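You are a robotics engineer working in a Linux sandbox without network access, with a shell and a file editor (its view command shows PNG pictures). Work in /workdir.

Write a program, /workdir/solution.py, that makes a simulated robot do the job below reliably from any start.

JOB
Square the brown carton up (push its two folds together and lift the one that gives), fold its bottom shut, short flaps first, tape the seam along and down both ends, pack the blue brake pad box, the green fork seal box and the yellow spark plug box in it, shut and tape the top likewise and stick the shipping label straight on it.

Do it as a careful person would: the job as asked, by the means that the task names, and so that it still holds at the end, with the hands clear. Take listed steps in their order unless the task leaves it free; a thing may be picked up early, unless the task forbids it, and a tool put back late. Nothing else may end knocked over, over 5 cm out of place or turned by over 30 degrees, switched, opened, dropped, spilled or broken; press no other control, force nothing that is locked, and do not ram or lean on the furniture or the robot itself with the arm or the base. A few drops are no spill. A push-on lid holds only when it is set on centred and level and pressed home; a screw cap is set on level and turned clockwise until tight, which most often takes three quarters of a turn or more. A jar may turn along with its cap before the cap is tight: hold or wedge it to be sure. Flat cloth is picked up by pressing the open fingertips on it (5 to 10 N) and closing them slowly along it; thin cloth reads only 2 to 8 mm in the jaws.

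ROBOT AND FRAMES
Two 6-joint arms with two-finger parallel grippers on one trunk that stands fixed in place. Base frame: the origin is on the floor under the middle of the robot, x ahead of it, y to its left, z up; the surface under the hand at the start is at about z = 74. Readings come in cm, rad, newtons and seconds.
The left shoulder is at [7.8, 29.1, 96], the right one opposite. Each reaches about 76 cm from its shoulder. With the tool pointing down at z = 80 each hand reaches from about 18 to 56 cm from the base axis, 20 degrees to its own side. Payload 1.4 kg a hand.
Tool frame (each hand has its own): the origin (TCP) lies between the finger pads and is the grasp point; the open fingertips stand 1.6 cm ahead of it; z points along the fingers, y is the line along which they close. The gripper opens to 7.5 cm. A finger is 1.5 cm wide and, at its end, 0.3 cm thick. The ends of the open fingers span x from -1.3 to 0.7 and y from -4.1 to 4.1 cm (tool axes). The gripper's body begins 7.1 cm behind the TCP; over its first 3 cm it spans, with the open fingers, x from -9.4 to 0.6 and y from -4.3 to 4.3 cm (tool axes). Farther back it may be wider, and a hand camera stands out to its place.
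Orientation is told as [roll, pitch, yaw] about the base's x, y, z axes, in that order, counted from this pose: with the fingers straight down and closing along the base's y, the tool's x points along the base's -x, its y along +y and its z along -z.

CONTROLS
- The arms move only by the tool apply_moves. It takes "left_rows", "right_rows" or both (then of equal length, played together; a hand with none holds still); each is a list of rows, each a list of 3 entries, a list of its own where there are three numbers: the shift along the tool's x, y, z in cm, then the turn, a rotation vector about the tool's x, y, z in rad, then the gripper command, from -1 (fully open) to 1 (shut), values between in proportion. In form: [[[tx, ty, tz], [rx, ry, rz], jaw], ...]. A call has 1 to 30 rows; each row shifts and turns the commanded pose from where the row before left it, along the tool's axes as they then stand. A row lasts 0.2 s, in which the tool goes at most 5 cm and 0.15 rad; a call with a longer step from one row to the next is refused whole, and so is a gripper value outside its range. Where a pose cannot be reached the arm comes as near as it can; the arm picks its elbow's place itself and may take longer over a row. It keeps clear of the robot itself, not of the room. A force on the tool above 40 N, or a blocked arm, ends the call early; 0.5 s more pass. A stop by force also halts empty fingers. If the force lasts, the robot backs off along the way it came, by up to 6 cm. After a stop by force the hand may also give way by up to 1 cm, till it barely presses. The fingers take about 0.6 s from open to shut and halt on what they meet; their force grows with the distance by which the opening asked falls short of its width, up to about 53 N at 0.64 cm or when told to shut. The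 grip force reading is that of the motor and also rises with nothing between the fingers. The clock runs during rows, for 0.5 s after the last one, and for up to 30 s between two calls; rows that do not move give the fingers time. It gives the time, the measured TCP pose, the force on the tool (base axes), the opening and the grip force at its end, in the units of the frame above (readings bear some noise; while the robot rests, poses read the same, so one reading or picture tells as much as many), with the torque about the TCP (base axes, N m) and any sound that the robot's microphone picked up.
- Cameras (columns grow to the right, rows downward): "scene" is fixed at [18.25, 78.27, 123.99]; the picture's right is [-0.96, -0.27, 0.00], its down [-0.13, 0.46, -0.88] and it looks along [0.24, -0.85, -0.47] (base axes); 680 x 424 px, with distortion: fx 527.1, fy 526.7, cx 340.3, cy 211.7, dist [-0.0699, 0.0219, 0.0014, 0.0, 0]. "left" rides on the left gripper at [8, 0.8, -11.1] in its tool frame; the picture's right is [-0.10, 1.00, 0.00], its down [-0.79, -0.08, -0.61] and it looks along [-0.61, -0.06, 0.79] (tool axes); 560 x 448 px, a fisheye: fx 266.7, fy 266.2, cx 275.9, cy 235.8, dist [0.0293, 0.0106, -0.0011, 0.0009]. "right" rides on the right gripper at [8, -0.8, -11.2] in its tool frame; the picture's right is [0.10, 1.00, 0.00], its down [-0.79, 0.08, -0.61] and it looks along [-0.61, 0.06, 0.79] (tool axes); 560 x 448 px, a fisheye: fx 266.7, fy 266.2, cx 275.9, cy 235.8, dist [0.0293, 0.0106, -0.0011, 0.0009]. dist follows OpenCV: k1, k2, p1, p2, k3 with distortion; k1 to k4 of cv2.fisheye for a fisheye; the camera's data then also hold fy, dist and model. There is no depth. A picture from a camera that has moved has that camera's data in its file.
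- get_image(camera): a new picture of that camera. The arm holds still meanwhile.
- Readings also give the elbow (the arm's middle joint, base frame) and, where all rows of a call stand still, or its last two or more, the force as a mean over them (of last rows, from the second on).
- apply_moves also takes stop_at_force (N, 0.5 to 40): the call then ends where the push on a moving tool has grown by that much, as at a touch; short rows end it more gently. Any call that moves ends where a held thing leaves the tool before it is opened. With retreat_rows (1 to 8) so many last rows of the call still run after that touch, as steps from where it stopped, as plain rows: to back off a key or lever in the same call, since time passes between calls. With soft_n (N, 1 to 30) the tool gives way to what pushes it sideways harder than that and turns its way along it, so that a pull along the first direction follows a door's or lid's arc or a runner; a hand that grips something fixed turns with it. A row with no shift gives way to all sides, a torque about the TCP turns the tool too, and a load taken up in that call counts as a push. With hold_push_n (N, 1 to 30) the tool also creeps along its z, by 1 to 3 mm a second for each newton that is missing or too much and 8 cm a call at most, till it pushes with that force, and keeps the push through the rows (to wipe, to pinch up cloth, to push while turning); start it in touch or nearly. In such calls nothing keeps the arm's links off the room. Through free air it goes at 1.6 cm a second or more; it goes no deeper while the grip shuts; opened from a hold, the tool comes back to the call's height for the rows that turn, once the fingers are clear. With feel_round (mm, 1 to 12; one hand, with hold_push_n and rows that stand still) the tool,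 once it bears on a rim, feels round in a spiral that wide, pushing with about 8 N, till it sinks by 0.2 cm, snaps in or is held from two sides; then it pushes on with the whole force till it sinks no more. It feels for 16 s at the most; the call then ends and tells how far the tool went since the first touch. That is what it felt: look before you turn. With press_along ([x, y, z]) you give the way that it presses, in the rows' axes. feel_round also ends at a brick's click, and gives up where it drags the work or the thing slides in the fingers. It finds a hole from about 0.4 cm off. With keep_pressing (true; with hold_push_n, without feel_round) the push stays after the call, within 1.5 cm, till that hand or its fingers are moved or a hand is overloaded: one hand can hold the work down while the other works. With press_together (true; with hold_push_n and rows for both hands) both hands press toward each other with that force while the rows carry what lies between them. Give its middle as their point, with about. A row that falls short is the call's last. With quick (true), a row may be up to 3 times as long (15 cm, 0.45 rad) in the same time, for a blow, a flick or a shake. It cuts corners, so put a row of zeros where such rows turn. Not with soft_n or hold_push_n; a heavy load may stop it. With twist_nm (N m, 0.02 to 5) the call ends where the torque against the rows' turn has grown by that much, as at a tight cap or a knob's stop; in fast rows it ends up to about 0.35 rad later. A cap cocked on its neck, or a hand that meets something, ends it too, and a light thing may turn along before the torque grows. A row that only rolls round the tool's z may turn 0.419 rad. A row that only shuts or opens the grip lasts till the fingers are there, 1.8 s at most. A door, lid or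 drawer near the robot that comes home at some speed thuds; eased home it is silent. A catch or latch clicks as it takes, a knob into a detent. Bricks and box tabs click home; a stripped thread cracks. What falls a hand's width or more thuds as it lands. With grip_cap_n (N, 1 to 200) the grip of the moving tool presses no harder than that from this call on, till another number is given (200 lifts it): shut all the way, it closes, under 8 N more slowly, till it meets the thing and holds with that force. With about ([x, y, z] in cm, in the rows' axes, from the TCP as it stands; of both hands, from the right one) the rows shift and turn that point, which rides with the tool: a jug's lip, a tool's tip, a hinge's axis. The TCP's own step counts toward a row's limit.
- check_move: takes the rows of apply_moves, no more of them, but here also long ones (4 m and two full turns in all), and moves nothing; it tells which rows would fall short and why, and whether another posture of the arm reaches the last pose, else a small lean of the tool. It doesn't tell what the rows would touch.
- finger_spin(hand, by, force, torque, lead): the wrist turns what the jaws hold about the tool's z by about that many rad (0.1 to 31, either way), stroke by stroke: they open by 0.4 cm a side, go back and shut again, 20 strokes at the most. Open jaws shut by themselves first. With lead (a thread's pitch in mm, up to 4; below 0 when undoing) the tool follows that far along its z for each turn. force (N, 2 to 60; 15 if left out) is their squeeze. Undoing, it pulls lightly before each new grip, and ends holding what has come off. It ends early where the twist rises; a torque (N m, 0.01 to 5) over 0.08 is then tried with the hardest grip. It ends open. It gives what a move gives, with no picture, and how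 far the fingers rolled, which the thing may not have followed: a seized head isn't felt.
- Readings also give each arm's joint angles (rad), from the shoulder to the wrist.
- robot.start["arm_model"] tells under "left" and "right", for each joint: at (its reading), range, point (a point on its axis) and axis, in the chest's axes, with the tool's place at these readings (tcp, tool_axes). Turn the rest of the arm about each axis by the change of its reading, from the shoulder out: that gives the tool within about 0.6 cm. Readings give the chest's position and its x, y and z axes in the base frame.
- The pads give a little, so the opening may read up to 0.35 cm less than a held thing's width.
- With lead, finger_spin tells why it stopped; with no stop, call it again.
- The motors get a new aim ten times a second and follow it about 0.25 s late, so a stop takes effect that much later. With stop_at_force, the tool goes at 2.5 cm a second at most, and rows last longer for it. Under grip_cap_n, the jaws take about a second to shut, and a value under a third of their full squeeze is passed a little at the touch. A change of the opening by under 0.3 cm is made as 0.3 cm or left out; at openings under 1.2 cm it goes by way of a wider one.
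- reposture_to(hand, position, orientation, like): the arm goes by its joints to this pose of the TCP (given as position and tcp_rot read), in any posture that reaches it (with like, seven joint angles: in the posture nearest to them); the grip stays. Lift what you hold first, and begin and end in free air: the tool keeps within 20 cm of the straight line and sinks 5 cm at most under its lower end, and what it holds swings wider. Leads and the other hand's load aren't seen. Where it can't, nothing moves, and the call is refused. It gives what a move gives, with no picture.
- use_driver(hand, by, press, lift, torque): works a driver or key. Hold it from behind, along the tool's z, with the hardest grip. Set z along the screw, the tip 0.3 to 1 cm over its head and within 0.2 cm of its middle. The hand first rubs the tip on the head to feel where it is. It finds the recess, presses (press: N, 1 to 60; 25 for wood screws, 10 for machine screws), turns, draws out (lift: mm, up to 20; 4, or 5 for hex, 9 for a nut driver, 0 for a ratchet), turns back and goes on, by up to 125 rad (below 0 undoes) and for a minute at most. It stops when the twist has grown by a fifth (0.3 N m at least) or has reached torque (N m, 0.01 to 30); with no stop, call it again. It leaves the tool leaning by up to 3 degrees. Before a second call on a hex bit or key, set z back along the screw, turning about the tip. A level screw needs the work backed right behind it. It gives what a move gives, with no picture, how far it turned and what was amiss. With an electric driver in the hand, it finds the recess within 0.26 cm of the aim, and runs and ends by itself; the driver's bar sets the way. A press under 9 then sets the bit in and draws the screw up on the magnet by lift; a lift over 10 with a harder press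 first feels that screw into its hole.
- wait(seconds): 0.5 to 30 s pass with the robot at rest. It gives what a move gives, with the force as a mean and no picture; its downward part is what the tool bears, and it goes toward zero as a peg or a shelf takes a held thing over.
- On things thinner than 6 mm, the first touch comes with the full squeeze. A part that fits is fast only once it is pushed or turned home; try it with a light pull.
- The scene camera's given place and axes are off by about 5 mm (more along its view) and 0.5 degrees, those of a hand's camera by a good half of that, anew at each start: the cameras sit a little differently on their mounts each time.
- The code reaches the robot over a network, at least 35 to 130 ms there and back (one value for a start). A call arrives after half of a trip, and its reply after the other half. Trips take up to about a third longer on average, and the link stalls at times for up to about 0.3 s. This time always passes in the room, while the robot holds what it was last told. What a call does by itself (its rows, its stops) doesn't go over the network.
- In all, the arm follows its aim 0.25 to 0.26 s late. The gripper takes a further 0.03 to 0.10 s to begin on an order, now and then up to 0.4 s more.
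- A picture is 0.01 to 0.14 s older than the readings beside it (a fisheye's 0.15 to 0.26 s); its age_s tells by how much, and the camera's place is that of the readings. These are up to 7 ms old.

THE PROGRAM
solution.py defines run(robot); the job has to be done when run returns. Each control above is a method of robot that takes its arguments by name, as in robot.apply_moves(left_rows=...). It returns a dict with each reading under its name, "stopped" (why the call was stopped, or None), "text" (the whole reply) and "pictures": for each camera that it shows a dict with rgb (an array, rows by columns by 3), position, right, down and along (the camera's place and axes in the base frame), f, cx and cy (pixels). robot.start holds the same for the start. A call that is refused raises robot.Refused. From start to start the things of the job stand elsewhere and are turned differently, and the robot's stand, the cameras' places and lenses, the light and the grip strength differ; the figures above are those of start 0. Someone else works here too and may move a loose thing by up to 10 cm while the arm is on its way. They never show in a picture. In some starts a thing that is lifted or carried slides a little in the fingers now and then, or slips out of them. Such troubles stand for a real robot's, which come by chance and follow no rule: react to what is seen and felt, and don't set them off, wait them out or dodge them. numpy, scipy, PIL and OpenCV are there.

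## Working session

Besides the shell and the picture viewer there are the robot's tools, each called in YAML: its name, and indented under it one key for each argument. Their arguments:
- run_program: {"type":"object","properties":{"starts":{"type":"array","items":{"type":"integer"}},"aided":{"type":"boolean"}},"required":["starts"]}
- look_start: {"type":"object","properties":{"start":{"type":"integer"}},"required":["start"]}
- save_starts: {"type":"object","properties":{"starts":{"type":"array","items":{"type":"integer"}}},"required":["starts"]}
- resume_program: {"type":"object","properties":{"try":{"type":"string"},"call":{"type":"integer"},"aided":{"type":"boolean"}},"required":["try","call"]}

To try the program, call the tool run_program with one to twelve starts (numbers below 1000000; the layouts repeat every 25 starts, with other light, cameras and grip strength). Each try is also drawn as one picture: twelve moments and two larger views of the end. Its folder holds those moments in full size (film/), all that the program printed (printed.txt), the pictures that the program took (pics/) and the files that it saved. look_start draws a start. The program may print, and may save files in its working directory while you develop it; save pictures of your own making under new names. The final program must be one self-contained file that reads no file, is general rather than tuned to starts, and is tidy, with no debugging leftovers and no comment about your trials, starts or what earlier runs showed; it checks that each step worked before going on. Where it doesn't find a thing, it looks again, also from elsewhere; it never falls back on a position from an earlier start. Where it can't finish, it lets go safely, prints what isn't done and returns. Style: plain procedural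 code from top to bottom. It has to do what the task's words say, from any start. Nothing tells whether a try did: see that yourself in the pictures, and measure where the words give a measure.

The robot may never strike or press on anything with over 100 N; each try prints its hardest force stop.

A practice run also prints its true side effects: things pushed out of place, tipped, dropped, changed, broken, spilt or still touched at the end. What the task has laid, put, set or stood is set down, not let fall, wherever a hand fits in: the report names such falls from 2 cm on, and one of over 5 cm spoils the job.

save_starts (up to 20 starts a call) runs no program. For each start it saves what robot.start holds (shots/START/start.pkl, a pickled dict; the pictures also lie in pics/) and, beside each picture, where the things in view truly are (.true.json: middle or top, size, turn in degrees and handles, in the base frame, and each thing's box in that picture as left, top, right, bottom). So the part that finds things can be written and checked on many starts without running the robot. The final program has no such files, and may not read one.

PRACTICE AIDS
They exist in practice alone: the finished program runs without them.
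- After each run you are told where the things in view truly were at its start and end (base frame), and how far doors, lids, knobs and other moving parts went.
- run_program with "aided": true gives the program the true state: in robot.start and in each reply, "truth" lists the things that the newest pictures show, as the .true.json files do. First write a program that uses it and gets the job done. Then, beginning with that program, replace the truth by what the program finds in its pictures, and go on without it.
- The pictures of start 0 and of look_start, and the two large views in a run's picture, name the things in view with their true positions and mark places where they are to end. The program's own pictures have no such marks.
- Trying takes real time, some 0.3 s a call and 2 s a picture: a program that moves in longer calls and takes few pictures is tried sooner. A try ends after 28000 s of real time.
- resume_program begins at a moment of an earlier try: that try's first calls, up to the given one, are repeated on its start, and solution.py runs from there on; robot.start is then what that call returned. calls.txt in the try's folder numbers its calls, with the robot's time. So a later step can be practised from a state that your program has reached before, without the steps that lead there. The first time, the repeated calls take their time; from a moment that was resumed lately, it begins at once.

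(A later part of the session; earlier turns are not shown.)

```bash
cd /workdir && ls && wc -l src/*.py && cat src/c_plan.py
```

```text
L.py
__pycache__
col.py
crop.py
cs.py
cv.py
dev
dry.py
dry_more.py
dryall.sh
drysome.sh
fast.py
go.sh
last.sh
lay.py
lay2.py
lg.sh
mk.sh
mont.py
old
ov.py
ov2.py
pics
plot.py
pnp.py
runs
shots
solution.py
src
src_097
src_098
src_104
src_old
st.sh
start0
sub.py
t308.py
t_cal.py
tl.py
v
   131 src/a_geom.py
   320 src/b_arm.py
   221 src/c_plan.py
   273 src/c_see.py
    92 src/d_cal.py
   196 src/d_find.py
   306 src/e_carton.py
   160 src/f_flaps.py
   242 src/g_tape.py
   190 src/h_pack.py
   111 src/i_label.py
    67 src/y_run.py
    95 src/z_dev.py
  2404 total


# ---------------------------------------------------------------- planning

ROBOT = [block((-15, 15.5), (-40, 40), (60, 89)), block((-8, 5), (-5, 5), (89, 170))]
SHOULDER = {"left": block((3, 9), (27, 33), (89, 98)), "right": block((3, 9), (-33, -27), (89, 98))}
PARK = {"left": (vec(27, 36, 100), tool(15, 15)), "right": (vec(27, -44, 100), tool(-25, 15))}


def filled(parts, step):
    """Points all through convex sets of points."""
    points = np.vstack([np.linspace(a, b, int(norm(b - a) / 0.7) + 2) for part in parts for i, a in enumerate(part) for b in part[:i]])
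    return points[np.unique(np.round(points / step), axis=0, return_index=True)[1]]


@functools.lru_cache(None)
def skin(gap):
    """Points all over the hand, in the tool's axes."""
    parts = hand_parts((np.zeros(3), np.eye(3)), gap)
    return np.vstack([filled(parts[:2], 1.3), filled(parts[2:], 2.0), *parts])


def figure(hand, goal, gap=None):
    """Points of the arm and the hand (as it is, or empty at this opening); the thickness at each; the room wanted round each;
    the margin to the joints' limits."""
    q, margin = solve(hand, goal)
    knees = skeleton(hand, q)
    gap, held = (max(S.gap[hand], opening(hand) * bool(S.thing[hand])), S.held[hand]) if gap is None else (gap, S.held[hand][:0])
    own = np.vstack([skin(round(gap, 1)), held])
    arm = np.vstack([np.linspace(a, b, n) for a, b, n in zip(knees, knees[1:], (9, 2, 9, 3, 2))])
    wanted = np.r_[np.clip((1.6 - own[:, 2]) / 7, 0.25, 1.5), np.full(len(arm), 2.0)]
    wanted[len(own) - len(held):len(own)] = 1.0
    return np.vstack([goal[0] + own @ goal[1].T, arm]), np.r_[np.zeros(len(own)), np.full(len(arm), 4.0)], wanted, margin


def other(hand):
    return HANDS[hand == "left"]


def surroundings(*but):
    return ROBOT + [b for name, blocks in S.room.items() if name not in but for b in blocks]


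def ease(hand, goal, blocks, gap=None, beside=None, touching=False, berth=0.0):
    """How freely the arm stands at a pose: 1 or more is ample, below 0 it is out of reach or hits something.
    Where it is touching, the fingertips do not count. Where it is only passing, with a berth, the joints' limits do not."""
    points, thick, wanted, margin = figure(hand, goal, gap)
    if margin < 0.03:
        return (margin - 0.03) * 10 - 1
    keep = wanted > 0.25 if touching else wanted > 0
    points, thick, wanted = points[keep], thick[keep], np.maximum(wanted[keep], berth)
    near = [b for b in blocks if norm(b[0] - goal[0]) < norm(b[2]) + 45] or ROBOT
    free = min(((clearance(points, near) - thick) / wanted).min(), (margin - 0.03) / 0.22 + 9 * (berth > 0),
               (clearance(points[thick == 0], [SHOULDER[hand]]).min() - 3.5) / 2.5)
    if beside is not None:
        mine, theirs = ((np.arange(len(t)) % 2 == 0) | (t > 0) for t in (thick, beside[1]))
        gaps = cdist(points[mine], beside[0][theirs]) - 1.5 * (thick[mine, None] + beside[1][theirs])
        free = min(free, gaps.min() / 2.5)
    return free


def choose(judge, middle, spread, tries=400, dear=0.1):
    """The numbers near middle for which the worst of the eases that judge yields is best, and that ease."""
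    middle, spread, rng = np.array(middle, float), np.array(spread, float), np.random.default_rng(0)
    best, worth, worst = middle, -np.inf, None
    for k in range(tries):
        noise = spread * rng.normal(size=middle.shape) * (k > 0)
        x = middle + noise if k < tries / 3 else best + noise * 0.08 ** (k / tries) * (rng.random(middle.shape) < 0.6)
        cost, low = dear * np.mean(((x - middle) / spread) ** 2), 1.0
        for value in judge(x) if low - cost > worth else ():
            low = min(low, value)
            if low - cost <= worth:
                break
        if low - cost > worth:
            best, worth, worst = x, low - cost, low
    return best, worst


def decide(what, judge, middle, spread, least=-0.3):
    x, worst = choose(judge, middle, spread)
    log("decide", what, x, round(float(worst), 2))
    if worst < least:
        raise Trouble(f"there is no room to {what}")
    return x


def mate(hand):
    return figure(other(hand), S.aim[other(hand)])


def plan(what, hand, pose_at, keys, blocks_at, gap_at, seeds, spread, beside_at=None):
    """Plan how a hand goes through pose_at(numbers, t), with numbers chosen at the keys of t, the first key first.
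    The search begins at each of the seeds. Gives route(t)."""
    spread, (blocks_at, beside_at) = np.array(spread, float), map(functools.lru_cache(None), (blocks_at, beside_at or (lambda t: mate(hand))))
    free = lambda x, t: ease(hand, pose_at(x, t), blocks_at(t), gap_at(t), beside_at(t), touching=True)
    low, found = -np.inf, None
    for first in sorted((choose(lambda x: [free(x, keys[0])], seed, spread, 200) for seed in seeds), key=lambda f: -f[1]):
        chosen, worst = {}, 1.0
        for t in keys:
            near = min(chosen, key=lambda k: abs(k - t), default=t)
            start = chosen.get(near, first[0])
            chosen[t], value = choose(lambda x: (free(*a) for a in ((x, t), ((x + start) / 2, (t + near) / 2))), start, spread / 1.5, 300)
            worst = min(worst, value)
        low, found = max((low, found), (worst, chosen), key=lambda f: f[0])
        if low > 0.7:
            break
    log("plan", what, round(float(low), 2), *[f"{t:.0f}:{found[t].round().astype(int).tolist()}" for t in sorted(found)])
    if low < -0.2:
        raise Trouble(f"there is no room to {what}")
    ts = sorted(found)
    return lambda t: pose_at(vec(*(np.interp(t, ts, column) for column in np.array([found[k] for k in ts]).T)), t)


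def leaning(x):
    """Tool axes from a tilt about x, a tilt about y and a heading."""
    return turn((x[0], x[1], 0)) @ tool(x[2])


def outward(hand, place, pitch, *more, spins=(0, 90, -90)):
    """Seeds for leaning that point a hand away from its shoulder."""
    yaw = heading(place - (6, 30 * side_of(hand), 0))
    return [vec(pitch * sin(yaw), -pitch * cos(yaw), yaw + spin, *more) for spin in spins]


def find_way(free, q0, q1, enough):
    """Joint angles that lead from q0 to q1 with each measure of free(q) enough, or near the ends no less than there; or None."""
    e0, e1 = free(q0) - 0.05, free(q1) - 0.05
    fits = lambda q: np.all(free(q) >= np.minimum(enough, np.minimum(e0 + 3 * np.abs(q - q0).max(), e1 + 3 * np.abs(q - q1).max())))

    def clear(a, b):
        n = int(np.abs(b - a).max() / 0.06) + 2
        return all(fits(a + (b - a) * t) for t in sorted(np.arange(1, n) / n, key=lambda t: (t * 7.3) % 1))

    if clear(q0, q1):
        return [q0, q1]
    rng, trees = np.random.default_rng(0), ([[q0]], [[q1]])
    for k in range(1200):
        mine, theirs = trees[k % 2], trees[1 - k % 2]
        branch = mine[rng.integers(len(mine))]
        q = branch[-1] + rng.normal(size=6) * vec(0.2, 0.3, 0.25, 0.3, 0.3, 0.5) * rng.uniform(0.3, 1.6)
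        if np.all((q > LIMITS[:, 0] + 0.1) & (q < LIMITS[:, 1] - 0.1)) and q[2] > CRANK + 0.3 and free(q).min() > enough and clear(branch[-1], q):
            mine.append(branch + [q])
            near = min(theirs, key=lambda b: norm(b[-1] - q))
            if clear(q, near[-1]):
                way = (mine[-1] + near[::-1])[::1 - 2 * (k % 2)]
                for i in range(len(way) - 2, 0, -1):
                    if clear(way[i - 1], way[i + 1]):
                        del way[i]
                return way
    return None


def travel(hand, goal, gap=None):
    """Go through free air to a pose, round whatever stands in the way: by a wide berth if there is room for one."""
    blocks, beside = surroundings(), mate(hand)
    q0, (q1, margin) = solve(hand, S.aim[hand])[0], solve(hand, goal)
    if margin < 0.01:
        log("REACH", hand, q1, goal[0])
        raise Trouble(f"a place is out of the {hand} hand's reach")
    for berths, enough in (((0.25, 2.5), 1.2), ((0.25, 1.2), 1.2), ((0.25,), 0.5)):
        free = lambda q: vec(*(min(ease(hand, calibrated(hand, q, S.cal[hand]), blocks, g, beside, berth=b) for g in {None, gap}) for b in berths))
        way = find_way(free, q0, q1, enough)
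        if way:
            break
        log('   no way', hand, berths, free(q0), free(q1))
    else:
        raise Trouble(f"the {hand} hand finds no free way")
    path = [calibrated(hand, q, S.cal[hand]) for a, b in zip(way, way[1:])
            for q in np.linspace(a, b, int(np.abs(b - a).max() / 0.075) + 3)[1:]]
    play({hand: path + [goal]}, gap=None if gap is None else {hand: gap})
    regain(hand)


def make_room(hand, *goals):
    """Park the other hand if it is in the way of these poses."""
    if min(ease(hand, goal, ROBOT, OPEN, mate(hand)) - ease(hand, goal, ROBOT, OPEN) for goal in goals) < -0.01:
        travel(other(hand), PARK[other(hand)])


def approach(hand, goal, gap=None, point=TIP):
    """Travel to a pose and come to rest there, ready to push with a point of the tool."""
    travel(hand, goal, gap)
    S.push[hand] = (np.zeros(3), point)
    settle(hand)


def let_go():
    """Where a hand is near something: stop pushing, open it if it carries nothing, and draw it back a little."""
    near = [hand for hand in HANDS if np.any(S.push[hand][0]) or ease(hand, pose(hand), surroundings()[len(ROBOT):], berth=5) < 1]
    for hand in sorted(near, key=opening, reverse=True):
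        with contextlib.suppress(Trouble):
            p, R = pose(hand)
            move(n=4, push={hand: np.zeros(3)}, gap={} if S.thing[hand] else {hand: min(OPEN, opening(hand) + 2)}, **{hand: (p, R)})
            ways = [(p + far * unit(way), R) for far in (5, 2.5) for way in (-R[:, 2], EZ - R[:, 2], EZ, EZ - EX)]
            move(v=1, **{hand: max(ways, key=lambda goal: min(0.3, ease(hand, goal, surroundings("carton"), None, mate(hand), berth=0.25)))})


def attempt(step, *args, tries=4):
    """Do a step; where it goes wrong, let go and begin it afresh."""
    for left in reversed(range(tries)):
        try:
            log("==", step.__name__, *[a for a in args if np.ndim(a) == 0] if not any(isinstance(a, tuple) for a in args) else "")
            return step(*args)
        except Trouble as trouble:
            log("TROUBLE", trouble)
            let_go()
            if not left:
                raise


def foremost(normal, R, gap=0.0):
    """The point of the fingertips that first meets a face (tool axes)."""
    corners = TIP + np.array([(x, y * (gap / 2 + 0.3), 0) for x in (-0.8, 0.8) for y in (-1, 1)])
    heights = corners @ R.T @ normal
    weights = np.exp((heights.min() - heights) / 0.15)
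    return weights @ corners / weights.sum()


def fingertips(place, normal, R, gap=0.0):
    """The pose in which the fingertips touch a face at a place."""
    return at(place, R, foremost(normal, R, gap))
```

```bash
cd /workdir && cat src/a_geom.py src/b_arm.py
```

```text
import contextlib
import functools
import itertools
import math
import re

import cv2
import numpy as np
from scipy.spatial.distance import cdist
from scipy.spatial.transform import Rotation

HANDS = ("left", "right")
EX, EY, EZ = np.eye(3)
DOWN = np.diag([-1.0, 1.0, -1.0])
rad, deg, norm = math.radians, math.degrees, np.linalg.norm


class Trouble(Exception):
    """A step cannot be done."""


# ---------------------------------------------------------------- geometry
# Lengths are in cm, angles in degrees (joints: radians). A pose is (point, axes);
# a block is (middle, axes, half sizes).

def vec(*a):
    return np.array(a, float)


def unit(v):
    return np.asarray(v, float) / norm(v, axis=-1, keepdims=True)


def sin(degrees):
    return math.sin(rad(degrees))


def cos(degrees):
    return math.cos(rad(degrees))


def turn(w):
    """Rotation by a rotation vector in degrees."""
    return cv2.Rodrigues(np.radians(np.asarray(w, float)))[0]


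def rot(axis, degrees):
    return turn(unit(axis) * degrees)


def turn_of(R):
    return np.degrees(Rotation.from_matrix(R).as_rotvec())


def heading(v):
    return deg(math.atan2(v[1], v[0]))


def wrap(angle, period=360.0):
    return (angle + period / 2) % period - period / 2


def tool(yaw=0.0, pitch=0.0, roll=0.0, side=0.0):
    """Tool axes: fingers down, raised by pitch toward the heading yaw, leant to the left by side, rolled."""
    return rot(EZ, yaw) @ rot(EY, -pitch) @ rot(EX, side) @ rot(EZ, roll) @ DOWN


def at(place, R, point):
    """The pose that puts a point, given in the tool's axes, at a place."""
    return np.asarray(place, float) - R @ np.asarray(point, float), R


def between(a, b, t):
    return a[0] + (b[0] - a[0]) * t, a[1] @ turn(turn_of(a[1].T @ b[1]) * t)


def line(a, b, n):
    return [between(a, b, i / n) for i in range(1, n + 1)]


def steps(a, b, cm, degrees):
    return max(1, math.ceil(max(norm(b[0] - a[0]) / cm, norm(turn_of(a[1].T @ b[1])) / degrees)))


def depth(origin, dirs, blocks):
    """Distance along each ray to the nearest block (inf where there is none)."""
    best = np.full(len(dirs), np.inf)
    for c, A, s in blocks:
        o, d = (origin - c) @ A, dirs @ A + 1e-12
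        t0, t1 = (-s - o) / d, (s - o) / d
        near, far = np.minimum(t0, t1).max(1), np.maximum(t0, t1).min(1)
        best = np.where((near < far) & (near > 0), np.minimum(best, near), best)
    return best


def clearance(points, blocks):
    """Distance from each point to the nearest block (below 0: inside)."""
    c, A, s = (np.array(part) for part in zip(*blocks))
    d = np.abs((points - c[:, None]) @ A) - s[:, None]
    return (np.sqrt((np.maximum(d, 0) ** 2).sum(2)) + np.minimum(d.max(2), 0)).min(0)


def within(frame, *point):
    return frame[0] + frame[1] @ vec(*point)


def upright(x, y, yaw, z):
    return vec(x, y, z), rot(EZ, yaw)


def carried(frame, blocks):
    return [(within(frame, *c), frame[1] @ A, s) for c, A, s in blocks]


def corners(*blocks):
    return np.vstack([c + (np.array(list(itertools.product((-1, 1), repeat=3))) * s) @ A.T for c, A, s in blocks])


def swung(goal, hinge, axis, angle):
    Q = rot(axis, angle)
    return hinge + Q @ (goal[0] - hinge), Q @ goal[1]


def shifted(goal, by):
    return goal[0] + by, goal[1]


def block(x, y, z):
    """The upright block between these bounds."""
    bounds = np.array([x, y, z], float)
    return bounds.mean(1), np.eye(3), (bounds[:, 1] - bounds[:, 0]) / 2


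# ---------------------------------------------------------------- the arms

LIMITS = np.array([[-2.583, 3.019], [-1.536, 2.059], [0.035, 3.054], [-1.536, 1.536], [0.035, 3.107], [-2.059, 2.059]])
UPPER, FORE, CRANK = 26.4, math.hypot(24.5, 6.0), math.atan2(6.0, 24.5)
STIFFNESS = vec(80, 80, 80, 10, 10, 10)                     # of the motors, N m per rad
FLEX = np.radians([0.05, 0.045, 0.08, 0.32, 0.6, 0.5])      # behind the motors, rad per N m
BACKLASH = np.radians([0.16, 0.08, 0.04, 0.03, 0.08, 0.09])
SAG = np.radians([0, -0.1, -0.2, 0, 0, 0])
TIP = vec(-0.2, 0, 1.6)
OPEN = 7.5


class S:
    """What the program keeps between its steps."""
    robot = last = None
    cal = {}    # per camera: errors of the arm's base (6), its joints (6) and the camera's mount (6)
    cmd = {}    # pose last commanded, as the motors count it
    aim = {}    # true pose last wanted
    lag = {}    # side of each joint's friction band, -1 to 1
    trim = {}   # joint offsets that make up for what is left of the sag
    push = {}   # force that the hand is to exert, and where (tool axes)
    load = {}   # weight that the hand carries, and where (tool axes)
    gap = {}    # opening last asked for
    held = {}   # points of what the hand carries (tool axes)
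    thing = {}  # name of what the hand carries
    room = {}   # blocks of each thing to keep clear of
    white = {}  # tint of the bench in each camera
    eye = {}    # a picture by each hand's camera, for planning where to look from
    spot = {}   # x, y and heading of each loose thing where it was last seen or set down
    size = {}   # length, width and height of each box as it lies
    lost = set(HANDS)       # the hands whose commanded pose is not known for sure
    heard = []  # sounds since the list was last emptied
    grip = None             # where and how the carried thing is held
    place = shape = None    # the carton's pose; its corner angle and the angles of its lower and upper flaps


def side_of(hand):
    return 1 if hand == "left" else -1


def fk(hand, q):
    """Tool pose as the motors count it, and the six joints' points and axes."""
    s = side_of(hand)
    p, R, points, axes = vec(6, 30 * s, 96), np.eye(3), [], []
    for axis, angle, link in zip((-s * EZ, EY, EY, EY, s * EX, s * EZ), np.degrees(q) - (0, 0, 90, 90, 90, 0),
                                 ((2, 0, 0), (0, 0, UPPER), (24.5, 0, 6), (0, 0, -7.4), (0, 0, 0), (-4.4, 0, -16.63))):
        points.append(p)
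        axes.append(R @ axis)
        R = R @ turn(axis * angle)
        p = p + R @ link
    return p, R @ DOWN, np.array(points), np.array(axes)


def ik(hand, p, R):
    """Joint angles for a pose as the motors count it, and their margin to the limits (below 0: out of reach)."""
    s = side_of(hand)
    w = p - R @ vec(4.4, 0, 16.63) - vec(6, 30 * s, 96)
    yaw = math.atan2(w[1], w[0])
    M = rot(EZ, -deg(yaw)) @ R @ DOWN
    pitch, side, roll = math.atan2(M[0, 2], M[2, 2]), -math.asin(np.clip(M[1, 2], -1, 1)), math.atan2(M[1, 0], M[1, 1])
    r, h = math.hypot(w[0], w[1]) - 2 + 7.4 * math.sin(pitch), w[2] + 7.4 * math.cos(pitch)
    d = math.hypot(r, h)
    bend = math.acos(np.clip((d * d - UPPER**2 - FORE**2) / (2 * UPPER * FORE), -1, 1))
    lift = math.atan2(r, h) - math.atan2(FORE * math.sin(bend), UPPER + FORE * math.cos(bend))
    q = vec(-s * yaw, lift, bend + CRANK, pitch - lift - bend - CRANK + math.pi, math.pi / 2 + s * side, s * roll)
    return q, min(np.min(q - LIMITS[:, 0]), np.min(LIMITS[:, 1] - q), (UPPER + FORE - d) / 10, (math.hypot(w[0], w[1]) - 3) / 15)


def torques(hand, q, force, point):
    """Joint torques (N m) of a force at a point of the tool."""
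    p, R, points, axes = fk(hand, q)
    return (np.cross(p + R @ point - points, force) * axes).sum(1) / 100


def weight(hand, q):
    """Joint torques (N m) of the arm's own weight."""
    p, R, points, axes = fk(hand, q)
    masses = [(1.47, points[1:3].mean(0), 2), (0.98, points[2:4].mean(0), 3), (0.47, points[3], 3),
              (0.4, points[4], 4), (0.8, p + R @ vec(-3, 0, -9), 6)]
    return sum((np.cross(c - points, -0.0981 * m * EZ) * axes).sum(1) * (np.arange(6) < n) for m, c, n in masses)


def friction(q):
    """How far each joint trails its aim; it grows with the weight that the joint bears."""
    fore, hand = math.sin(q[1] + q[2] - CRANK), math.sin(q[1] + q[2] + q[3] - math.pi)
    return np.radians([0.38, 0.3 + 0.11 * abs(6.2 * math.sin(q[1]) + 5.2 * fore - 1.1 * hand), 0.8, 0.6 + 0.5 * abs(hand), 0.75, 0.65])


def effort(hand, q, push=None):
    """Joint torques that the hand's push and its load call for."""
    force, point = S.push[hand] if push is None else push
    return torques(hand, q, force, point) + torques(hand, q, S.load[hand][0] * EZ, S.load[hand][1])


def bent(hand, q):
    """Motor angles plus the give of the parts behind the motors."""
    return q + FLEX * (weight(hand, q) - effort(hand, q)) - BACKLASH * S.lag[hand]


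def calibrated(hand, q, cal):
    """True tool pose for joint angles q."""
    p, R = fk(hand, q + np.radians(cal[6:12]))[:2]
    base, tilt = vec(6, 30 * side_of(hand), 96), turn(cal[3:6])
    return base + cal[:3] + tilt @ (p - base), tilt @ R


def solve(hand, goal):
    """Joint angles for a true tool pose, and their margin to the limits."""
    cal = S.cal[hand]
    base, tilt = vec(6, 30 * side_of(hand), 96), turn(cal[3:6])
    q, margin = ik(hand, base + tilt.T @ (goal[0] - cal[:3] - base), tilt.T @ goal[1])
    q = q - np.radians(cal[6:12])
    return q, min(margin, np.min(q - LIMITS[:, 0]), np.min(LIMITS[:, 1] - q))


def reading(hand, reply=None):
    reply = reply or S.last
    return np.array(reply[hand + "_position"], float), Rotation.from_euler("xyz", reply[hand + "_tcp_rot"]).as_matrix() @ DOWN


def joints(hand):
    return bent(hand, ik(hand, *reading(hand))[0])


def pose(hand):
    return calibrated(hand, joints(hand), S.cal[hand])


def where(hand, point=TIP):
    p, R = pose(hand)
    return p + R @ point


def opening(hand):
    return S.last[hand + "_finger_gap"]


def hand_parts(goal, gap):
    """The hand as convex sets of points: two fingers, the body, the wrist and the camera."""
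    def cuts(*rows):
        return np.array([(x, y, z) for z, xs, ys in rows for x in xs for y in ys], float)
    g, w = gap / 2, 5.9 - 0.15 * gap
    finger = cuts((1.6, (-1.0, 0.6), (g, g + 0.3)), (-1, (-2.6, 0.7), (g, g + 0.75)), (-6.6, (-8.0, 0.7), (g, g + 2.6)))
    parts = [finger, finger * (1, -1, 1), cuts((-7.1, (-9.4, 0.6), (-w, w)), (-10.1, (-9.4, 0.6), (-w, w))),
             cuts((-10, (-7.4, -1.4), (-3, 3)), (-19.5, (-7.4, -1.4), (-3, 3))),
             cuts((-9.8, (7.3, 10.5), (-2.3, 2.3)), (-13.5, (-1.4, 10.5), (-2.3, 2.3)))]
    return [goal[0] + part @ goal[1].T for part in parts]


def skeleton(hand, q):
    """The arm as a line through its shoulder, elbow, crank and two wrist joints to the wrist's motor."""
    points, axes = fk(hand, q)[2:]
    crank = points[2] + rot(axes[2], deg(CRANK) - 90) @ (points[3] - points[2]) * 6 / FORE
    return np.array([*points[1:3], crank, *points[3:5], points[4] + 7 * side_of(hand) * axes[4] + 0.2 * (points[3] - points[4])])


def arm_parts(hand):
    """The arm's links as convex sets of points."""
    points = skeleton(hand, joints(hand) + np.radians(S.cal[hand][6:12])) + S.cal[hand][:3]
    ball = 4.6 * np.vstack([np.eye(3), -np.eye(3), unit(np.array(np.meshgrid(*[(-1, 1)] * 3)).reshape(3, -1).T)])
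    return [np.vstack([a + ball, b + ball]) for a, b in zip(points, points[1:])]


# ---------------------------------------------------------------- moving

def resync(hand):
    """Take the measured pose as the commanded one."""
    S.lag[hand], S.trim[hand], S.push[hand] = np.zeros(6), np.zeros(6), (np.zeros(3), TIP)
    S.cmd[hand], S.aim[hand] = reading(hand), pose(hand)


def regain(*hands):
    """Rows count from the commanded pose; where that is in doubt, send the arm to the pose that it is taken to be."""
    for hand in sorted(S.lost.intersection(hands)):
        p, R = S.cmd[hand]
        with contextlib.suppress(S.robot.Refused):
            S.last = S.robot.reposture_to(hand=hand, position=p.tolist(), orientation=Rotation.from_matrix(R @ DOWN).as_euler("xyz").tolist(),
                                          like=list(S.last[hand + "_joint angles"]))
            S.lost.discard(hand); log_reply()
        log('regain', hand, hand not in S.lost, trail(hand))


def carry(hand, name, points=np.zeros((0, 3)), load=(0.0, TIP)):
    S.thing[hand], S.held[hand], S.load[hand] = name, points, load


def begin(robot):
    S.robot, S.last = robot, robot.start
    S.cal["scene"] = np.zeros(18)
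    for hand in HANDS:
        S.cal[hand] = np.r_[0, 0, 0, 0, -1.0, np.zeros(13)]
        S.gap[hand] = min(OPEN, opening(hand))
        carry(hand, None)
        resync(hand)


def commands(hand, path, push):
    """Commanded poses for a path of true ones: each joint is aimed past its friction, sag and load."""
    (before, room), (f0, point) = solve(hand, S.aim[hand]), S.push[hand]
    forces = push if np.ndim(push) == 2 else np.linspace(f0, f0 if push is None else push, len(path) + 1)[1:]
    solved = [solve(hand, goal) for goal in path]
    if min(margin for _, margin in solved) < min(0.005, room - 0.02):
        log("REACH", hand, *min(((q, m, g[0]) for (q, m), g in zip(solved, path)), key=lambda s: s[1]))
        raise Trouble(f"a place is out of the {hand} hand's reach")
    out = []
    for (q, _), force in zip(solved, forces):
        S.push[hand] = (force, point)
        S.lag[hand] = np.clip(S.lag[hand] + (q - before) / rad(0.25), -1, 1)
        S.trim[hand] = S.trim[hand] * np.exp(-np.abs(q - before) / rad(8))
        before = q
        c = 2 * q - bent(hand, q) + S.lag[hand] * friction(q) + SAG + S.trim[hand] + effort(hand, q) / STIFFNESS
        c = np.clip(c, LIMITS[:, 0] + 0.01, LIMITS[:, 1] - 0.01)
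        c[2] = max(c[2], CRANK + 0.12)
        out.append(fk(hand, c)[:2])
    S.aim[hand] = path[-1]
    return out


def leading(hand, goal, force):
    """The pose to aim for so that the soft arm stands at goal and its fingertips exert a force."""
    q = solve(hand, goal)[0]
    return calibrated(hand, q + torques(hand, q, force, TIP) * (1 / STIFFNESS + FLEX), S.cal[hand])


def bearable(hand, goal, force, lead=7.5):
    """The force, cut down so that the arm does not count as blocked for trailing its aim at the end of a call."""
    return force * min(1, lead / norm(leading(hand, goal, force)[0] - goal[0]))


def play(paths, push=None, gap=None, lenient=0, **options):
    """Run a path of true poses for one hand or both, going over to the given pushes and openings.
    If lenient, it goes on that many times after a stop that has left the hands on their way, pushing a little less."""
    push, gap = push or {}, gap or {}
    n = max(len(path) for path in paths.values())
    aims = {h: (path + [path[-1]] * n)[:n] for h, path in paths.items()}
    gaps = {h: np.linspace(S.gap[h], gap.get(h, S.gap[h]), n + 1)[1:] for h in paths}
    cmds = {h: commands(h, aims[h], push.get(h)) for h in paths}
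    S.gap.update(gap)
    rows, owners = {h: [] for h in paths}, []
    for i in range(n):
        k = max(steps(S.cmd[h], cmds[h][i], 4.85, 8.3) for h in paths)
        owners += [i] * k
        for h in paths:
            for q, Q in line(S.cmd[h], cmds[h][i], k):
                p, R = S.cmd[h]
                t, w = (R.T @ (q - p)).round(2), np.radians(turn_of(R.T @ Q)).round(3)
                t, w = t * (norm(t) > 0.045), w * (norm(w) > 0.0025)
                rows[h].append([t.tolist(), w.tolist(), float(1 - 2 * gaps[h][i] / OPEN)])
                S.cmd[h] = (p + R @ t, R @ turn(np.degrees(w)))
    for k in range(0, len(owners), 30):
        S.last = S.robot.apply_moves(**{h + "_rows": r[k:k + 30] for h, r in rows.items()}, **options)
        log_reply()
        S.heard += re.findall(r"rip|snap|thud", "".join(re.findall(r"heard.*", S.last["text"])))
        stop = S.last["stopped"] or "out of reach" * ("out of reach" in S.last["text"])
        if stop:
            row = re.search(r"row (\d+)", stop)
            reached, wanted = owners[:k + (int(row.group(1)) if row else 30)][-1], dict(S.push)
            ahead = {h: aims[h][reached:] if h in paths else [S.aim[h]] for h in HANDS}
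            for h in HANDS:
                if h in paths and S.thing[h] and "left the tool" in stop:
                    S.spot[S.thing[h]], lenient = vec(*where(h)[:2], 0), 0
                    carry(h, None)
                resync(h)
                S.lost.add(h)
            regain(*HANDS)
            if not (lenient and row) or max(norm(pose(h)[0] - ahead[h][0][0]) for h in HANDS) > 3.5:
                raise Trouble("a move was " + stop)
            S.push.update({h: (0.85 * force, point) for h, (force, point) in wanted.items()})
            return play({h: ahead[h] + ahead[h][-1:] for h in HANDS}, lenient=lenient - 1, **options)


def move(v=4.0, n=1, push=None, gap=None, lenient=0, **goals):
    """Go in a straight line, at v cm a row and in at least n rows."""
    n = max(n, *(steps(S.aim[h], goal, v, min(6.5, 2 + 2 * v)) for h, goal in goals.items()))
    play({h: line(S.aim[h], goal, n) for h, goal in goals.items()}, push, gap, lenient)


def swing(gap=None, **goals):
    """Go through free air by the joints."""
    ends = {h: (solve(h, S.aim[h])[0], solve(h, goal)[0]) for h, goal in goals.items()}
    n = max(int(np.abs(b - a).max() / 0.085) + 2 for a, b in ends.values())
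    play({h: [calibrated(h, a + (b - a) * i / n, S.cal[h]) for i in range(1, n)] + [goals[h]] * 2
          for h, (a, b) in ends.items()}, gap=gap)
    regain(*goals)


def stay(*hands, n=3, push=None, gap=None, **options):
    play({h: [S.aim[h]] * n for h in hands}, push, gap, **options)


def settle(*hands, tol=0.15, rounds=3):
    """Trim away what the hands have fallen short of their aims."""
    for _ in range(rounds):
        todo = [h for h in hands if norm(pose(h)[0] - S.aim[h][0]) > tol or norm(turn_of(pose(h)[1].T @ S.aim[h][1])) > 6 * tol]
        if not todo:
            return
        for h in todo:
            short = solve(h, S.aim[h])[0] - joints(h)
            off = np.abs(short) > np.radians([0.12, 0.12, 0.15, 0.25, 0.25, 0.5])
            S.trim[h] = np.where(off & (S.lag[h] * np.sign(short) > 0.9), S.trim[h] + 0.8 * short, S.trim[h])
            S.lag[h] = np.where(off, np.sign(short), S.lag[h])
        stay(*todo, n=2)


def rest(seconds):
    S.last = S.robot.wait(seconds=seconds)


def miss(hand):
    """How far the point that pushes is from where it should be."""
    return where(hand, S.push[hand][1]) - within(S.aim[hand], *S.push[hand][1])


def shut(hand, force, thinnest, thickest):
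    """Close the fingers; is something of this thickness between them?"""
    stay(hand, n=7, gap={hand: 0}, grip_cap_n=force)
    stay(hand)
    return thinnest <= opening(hand) <= thickest
```

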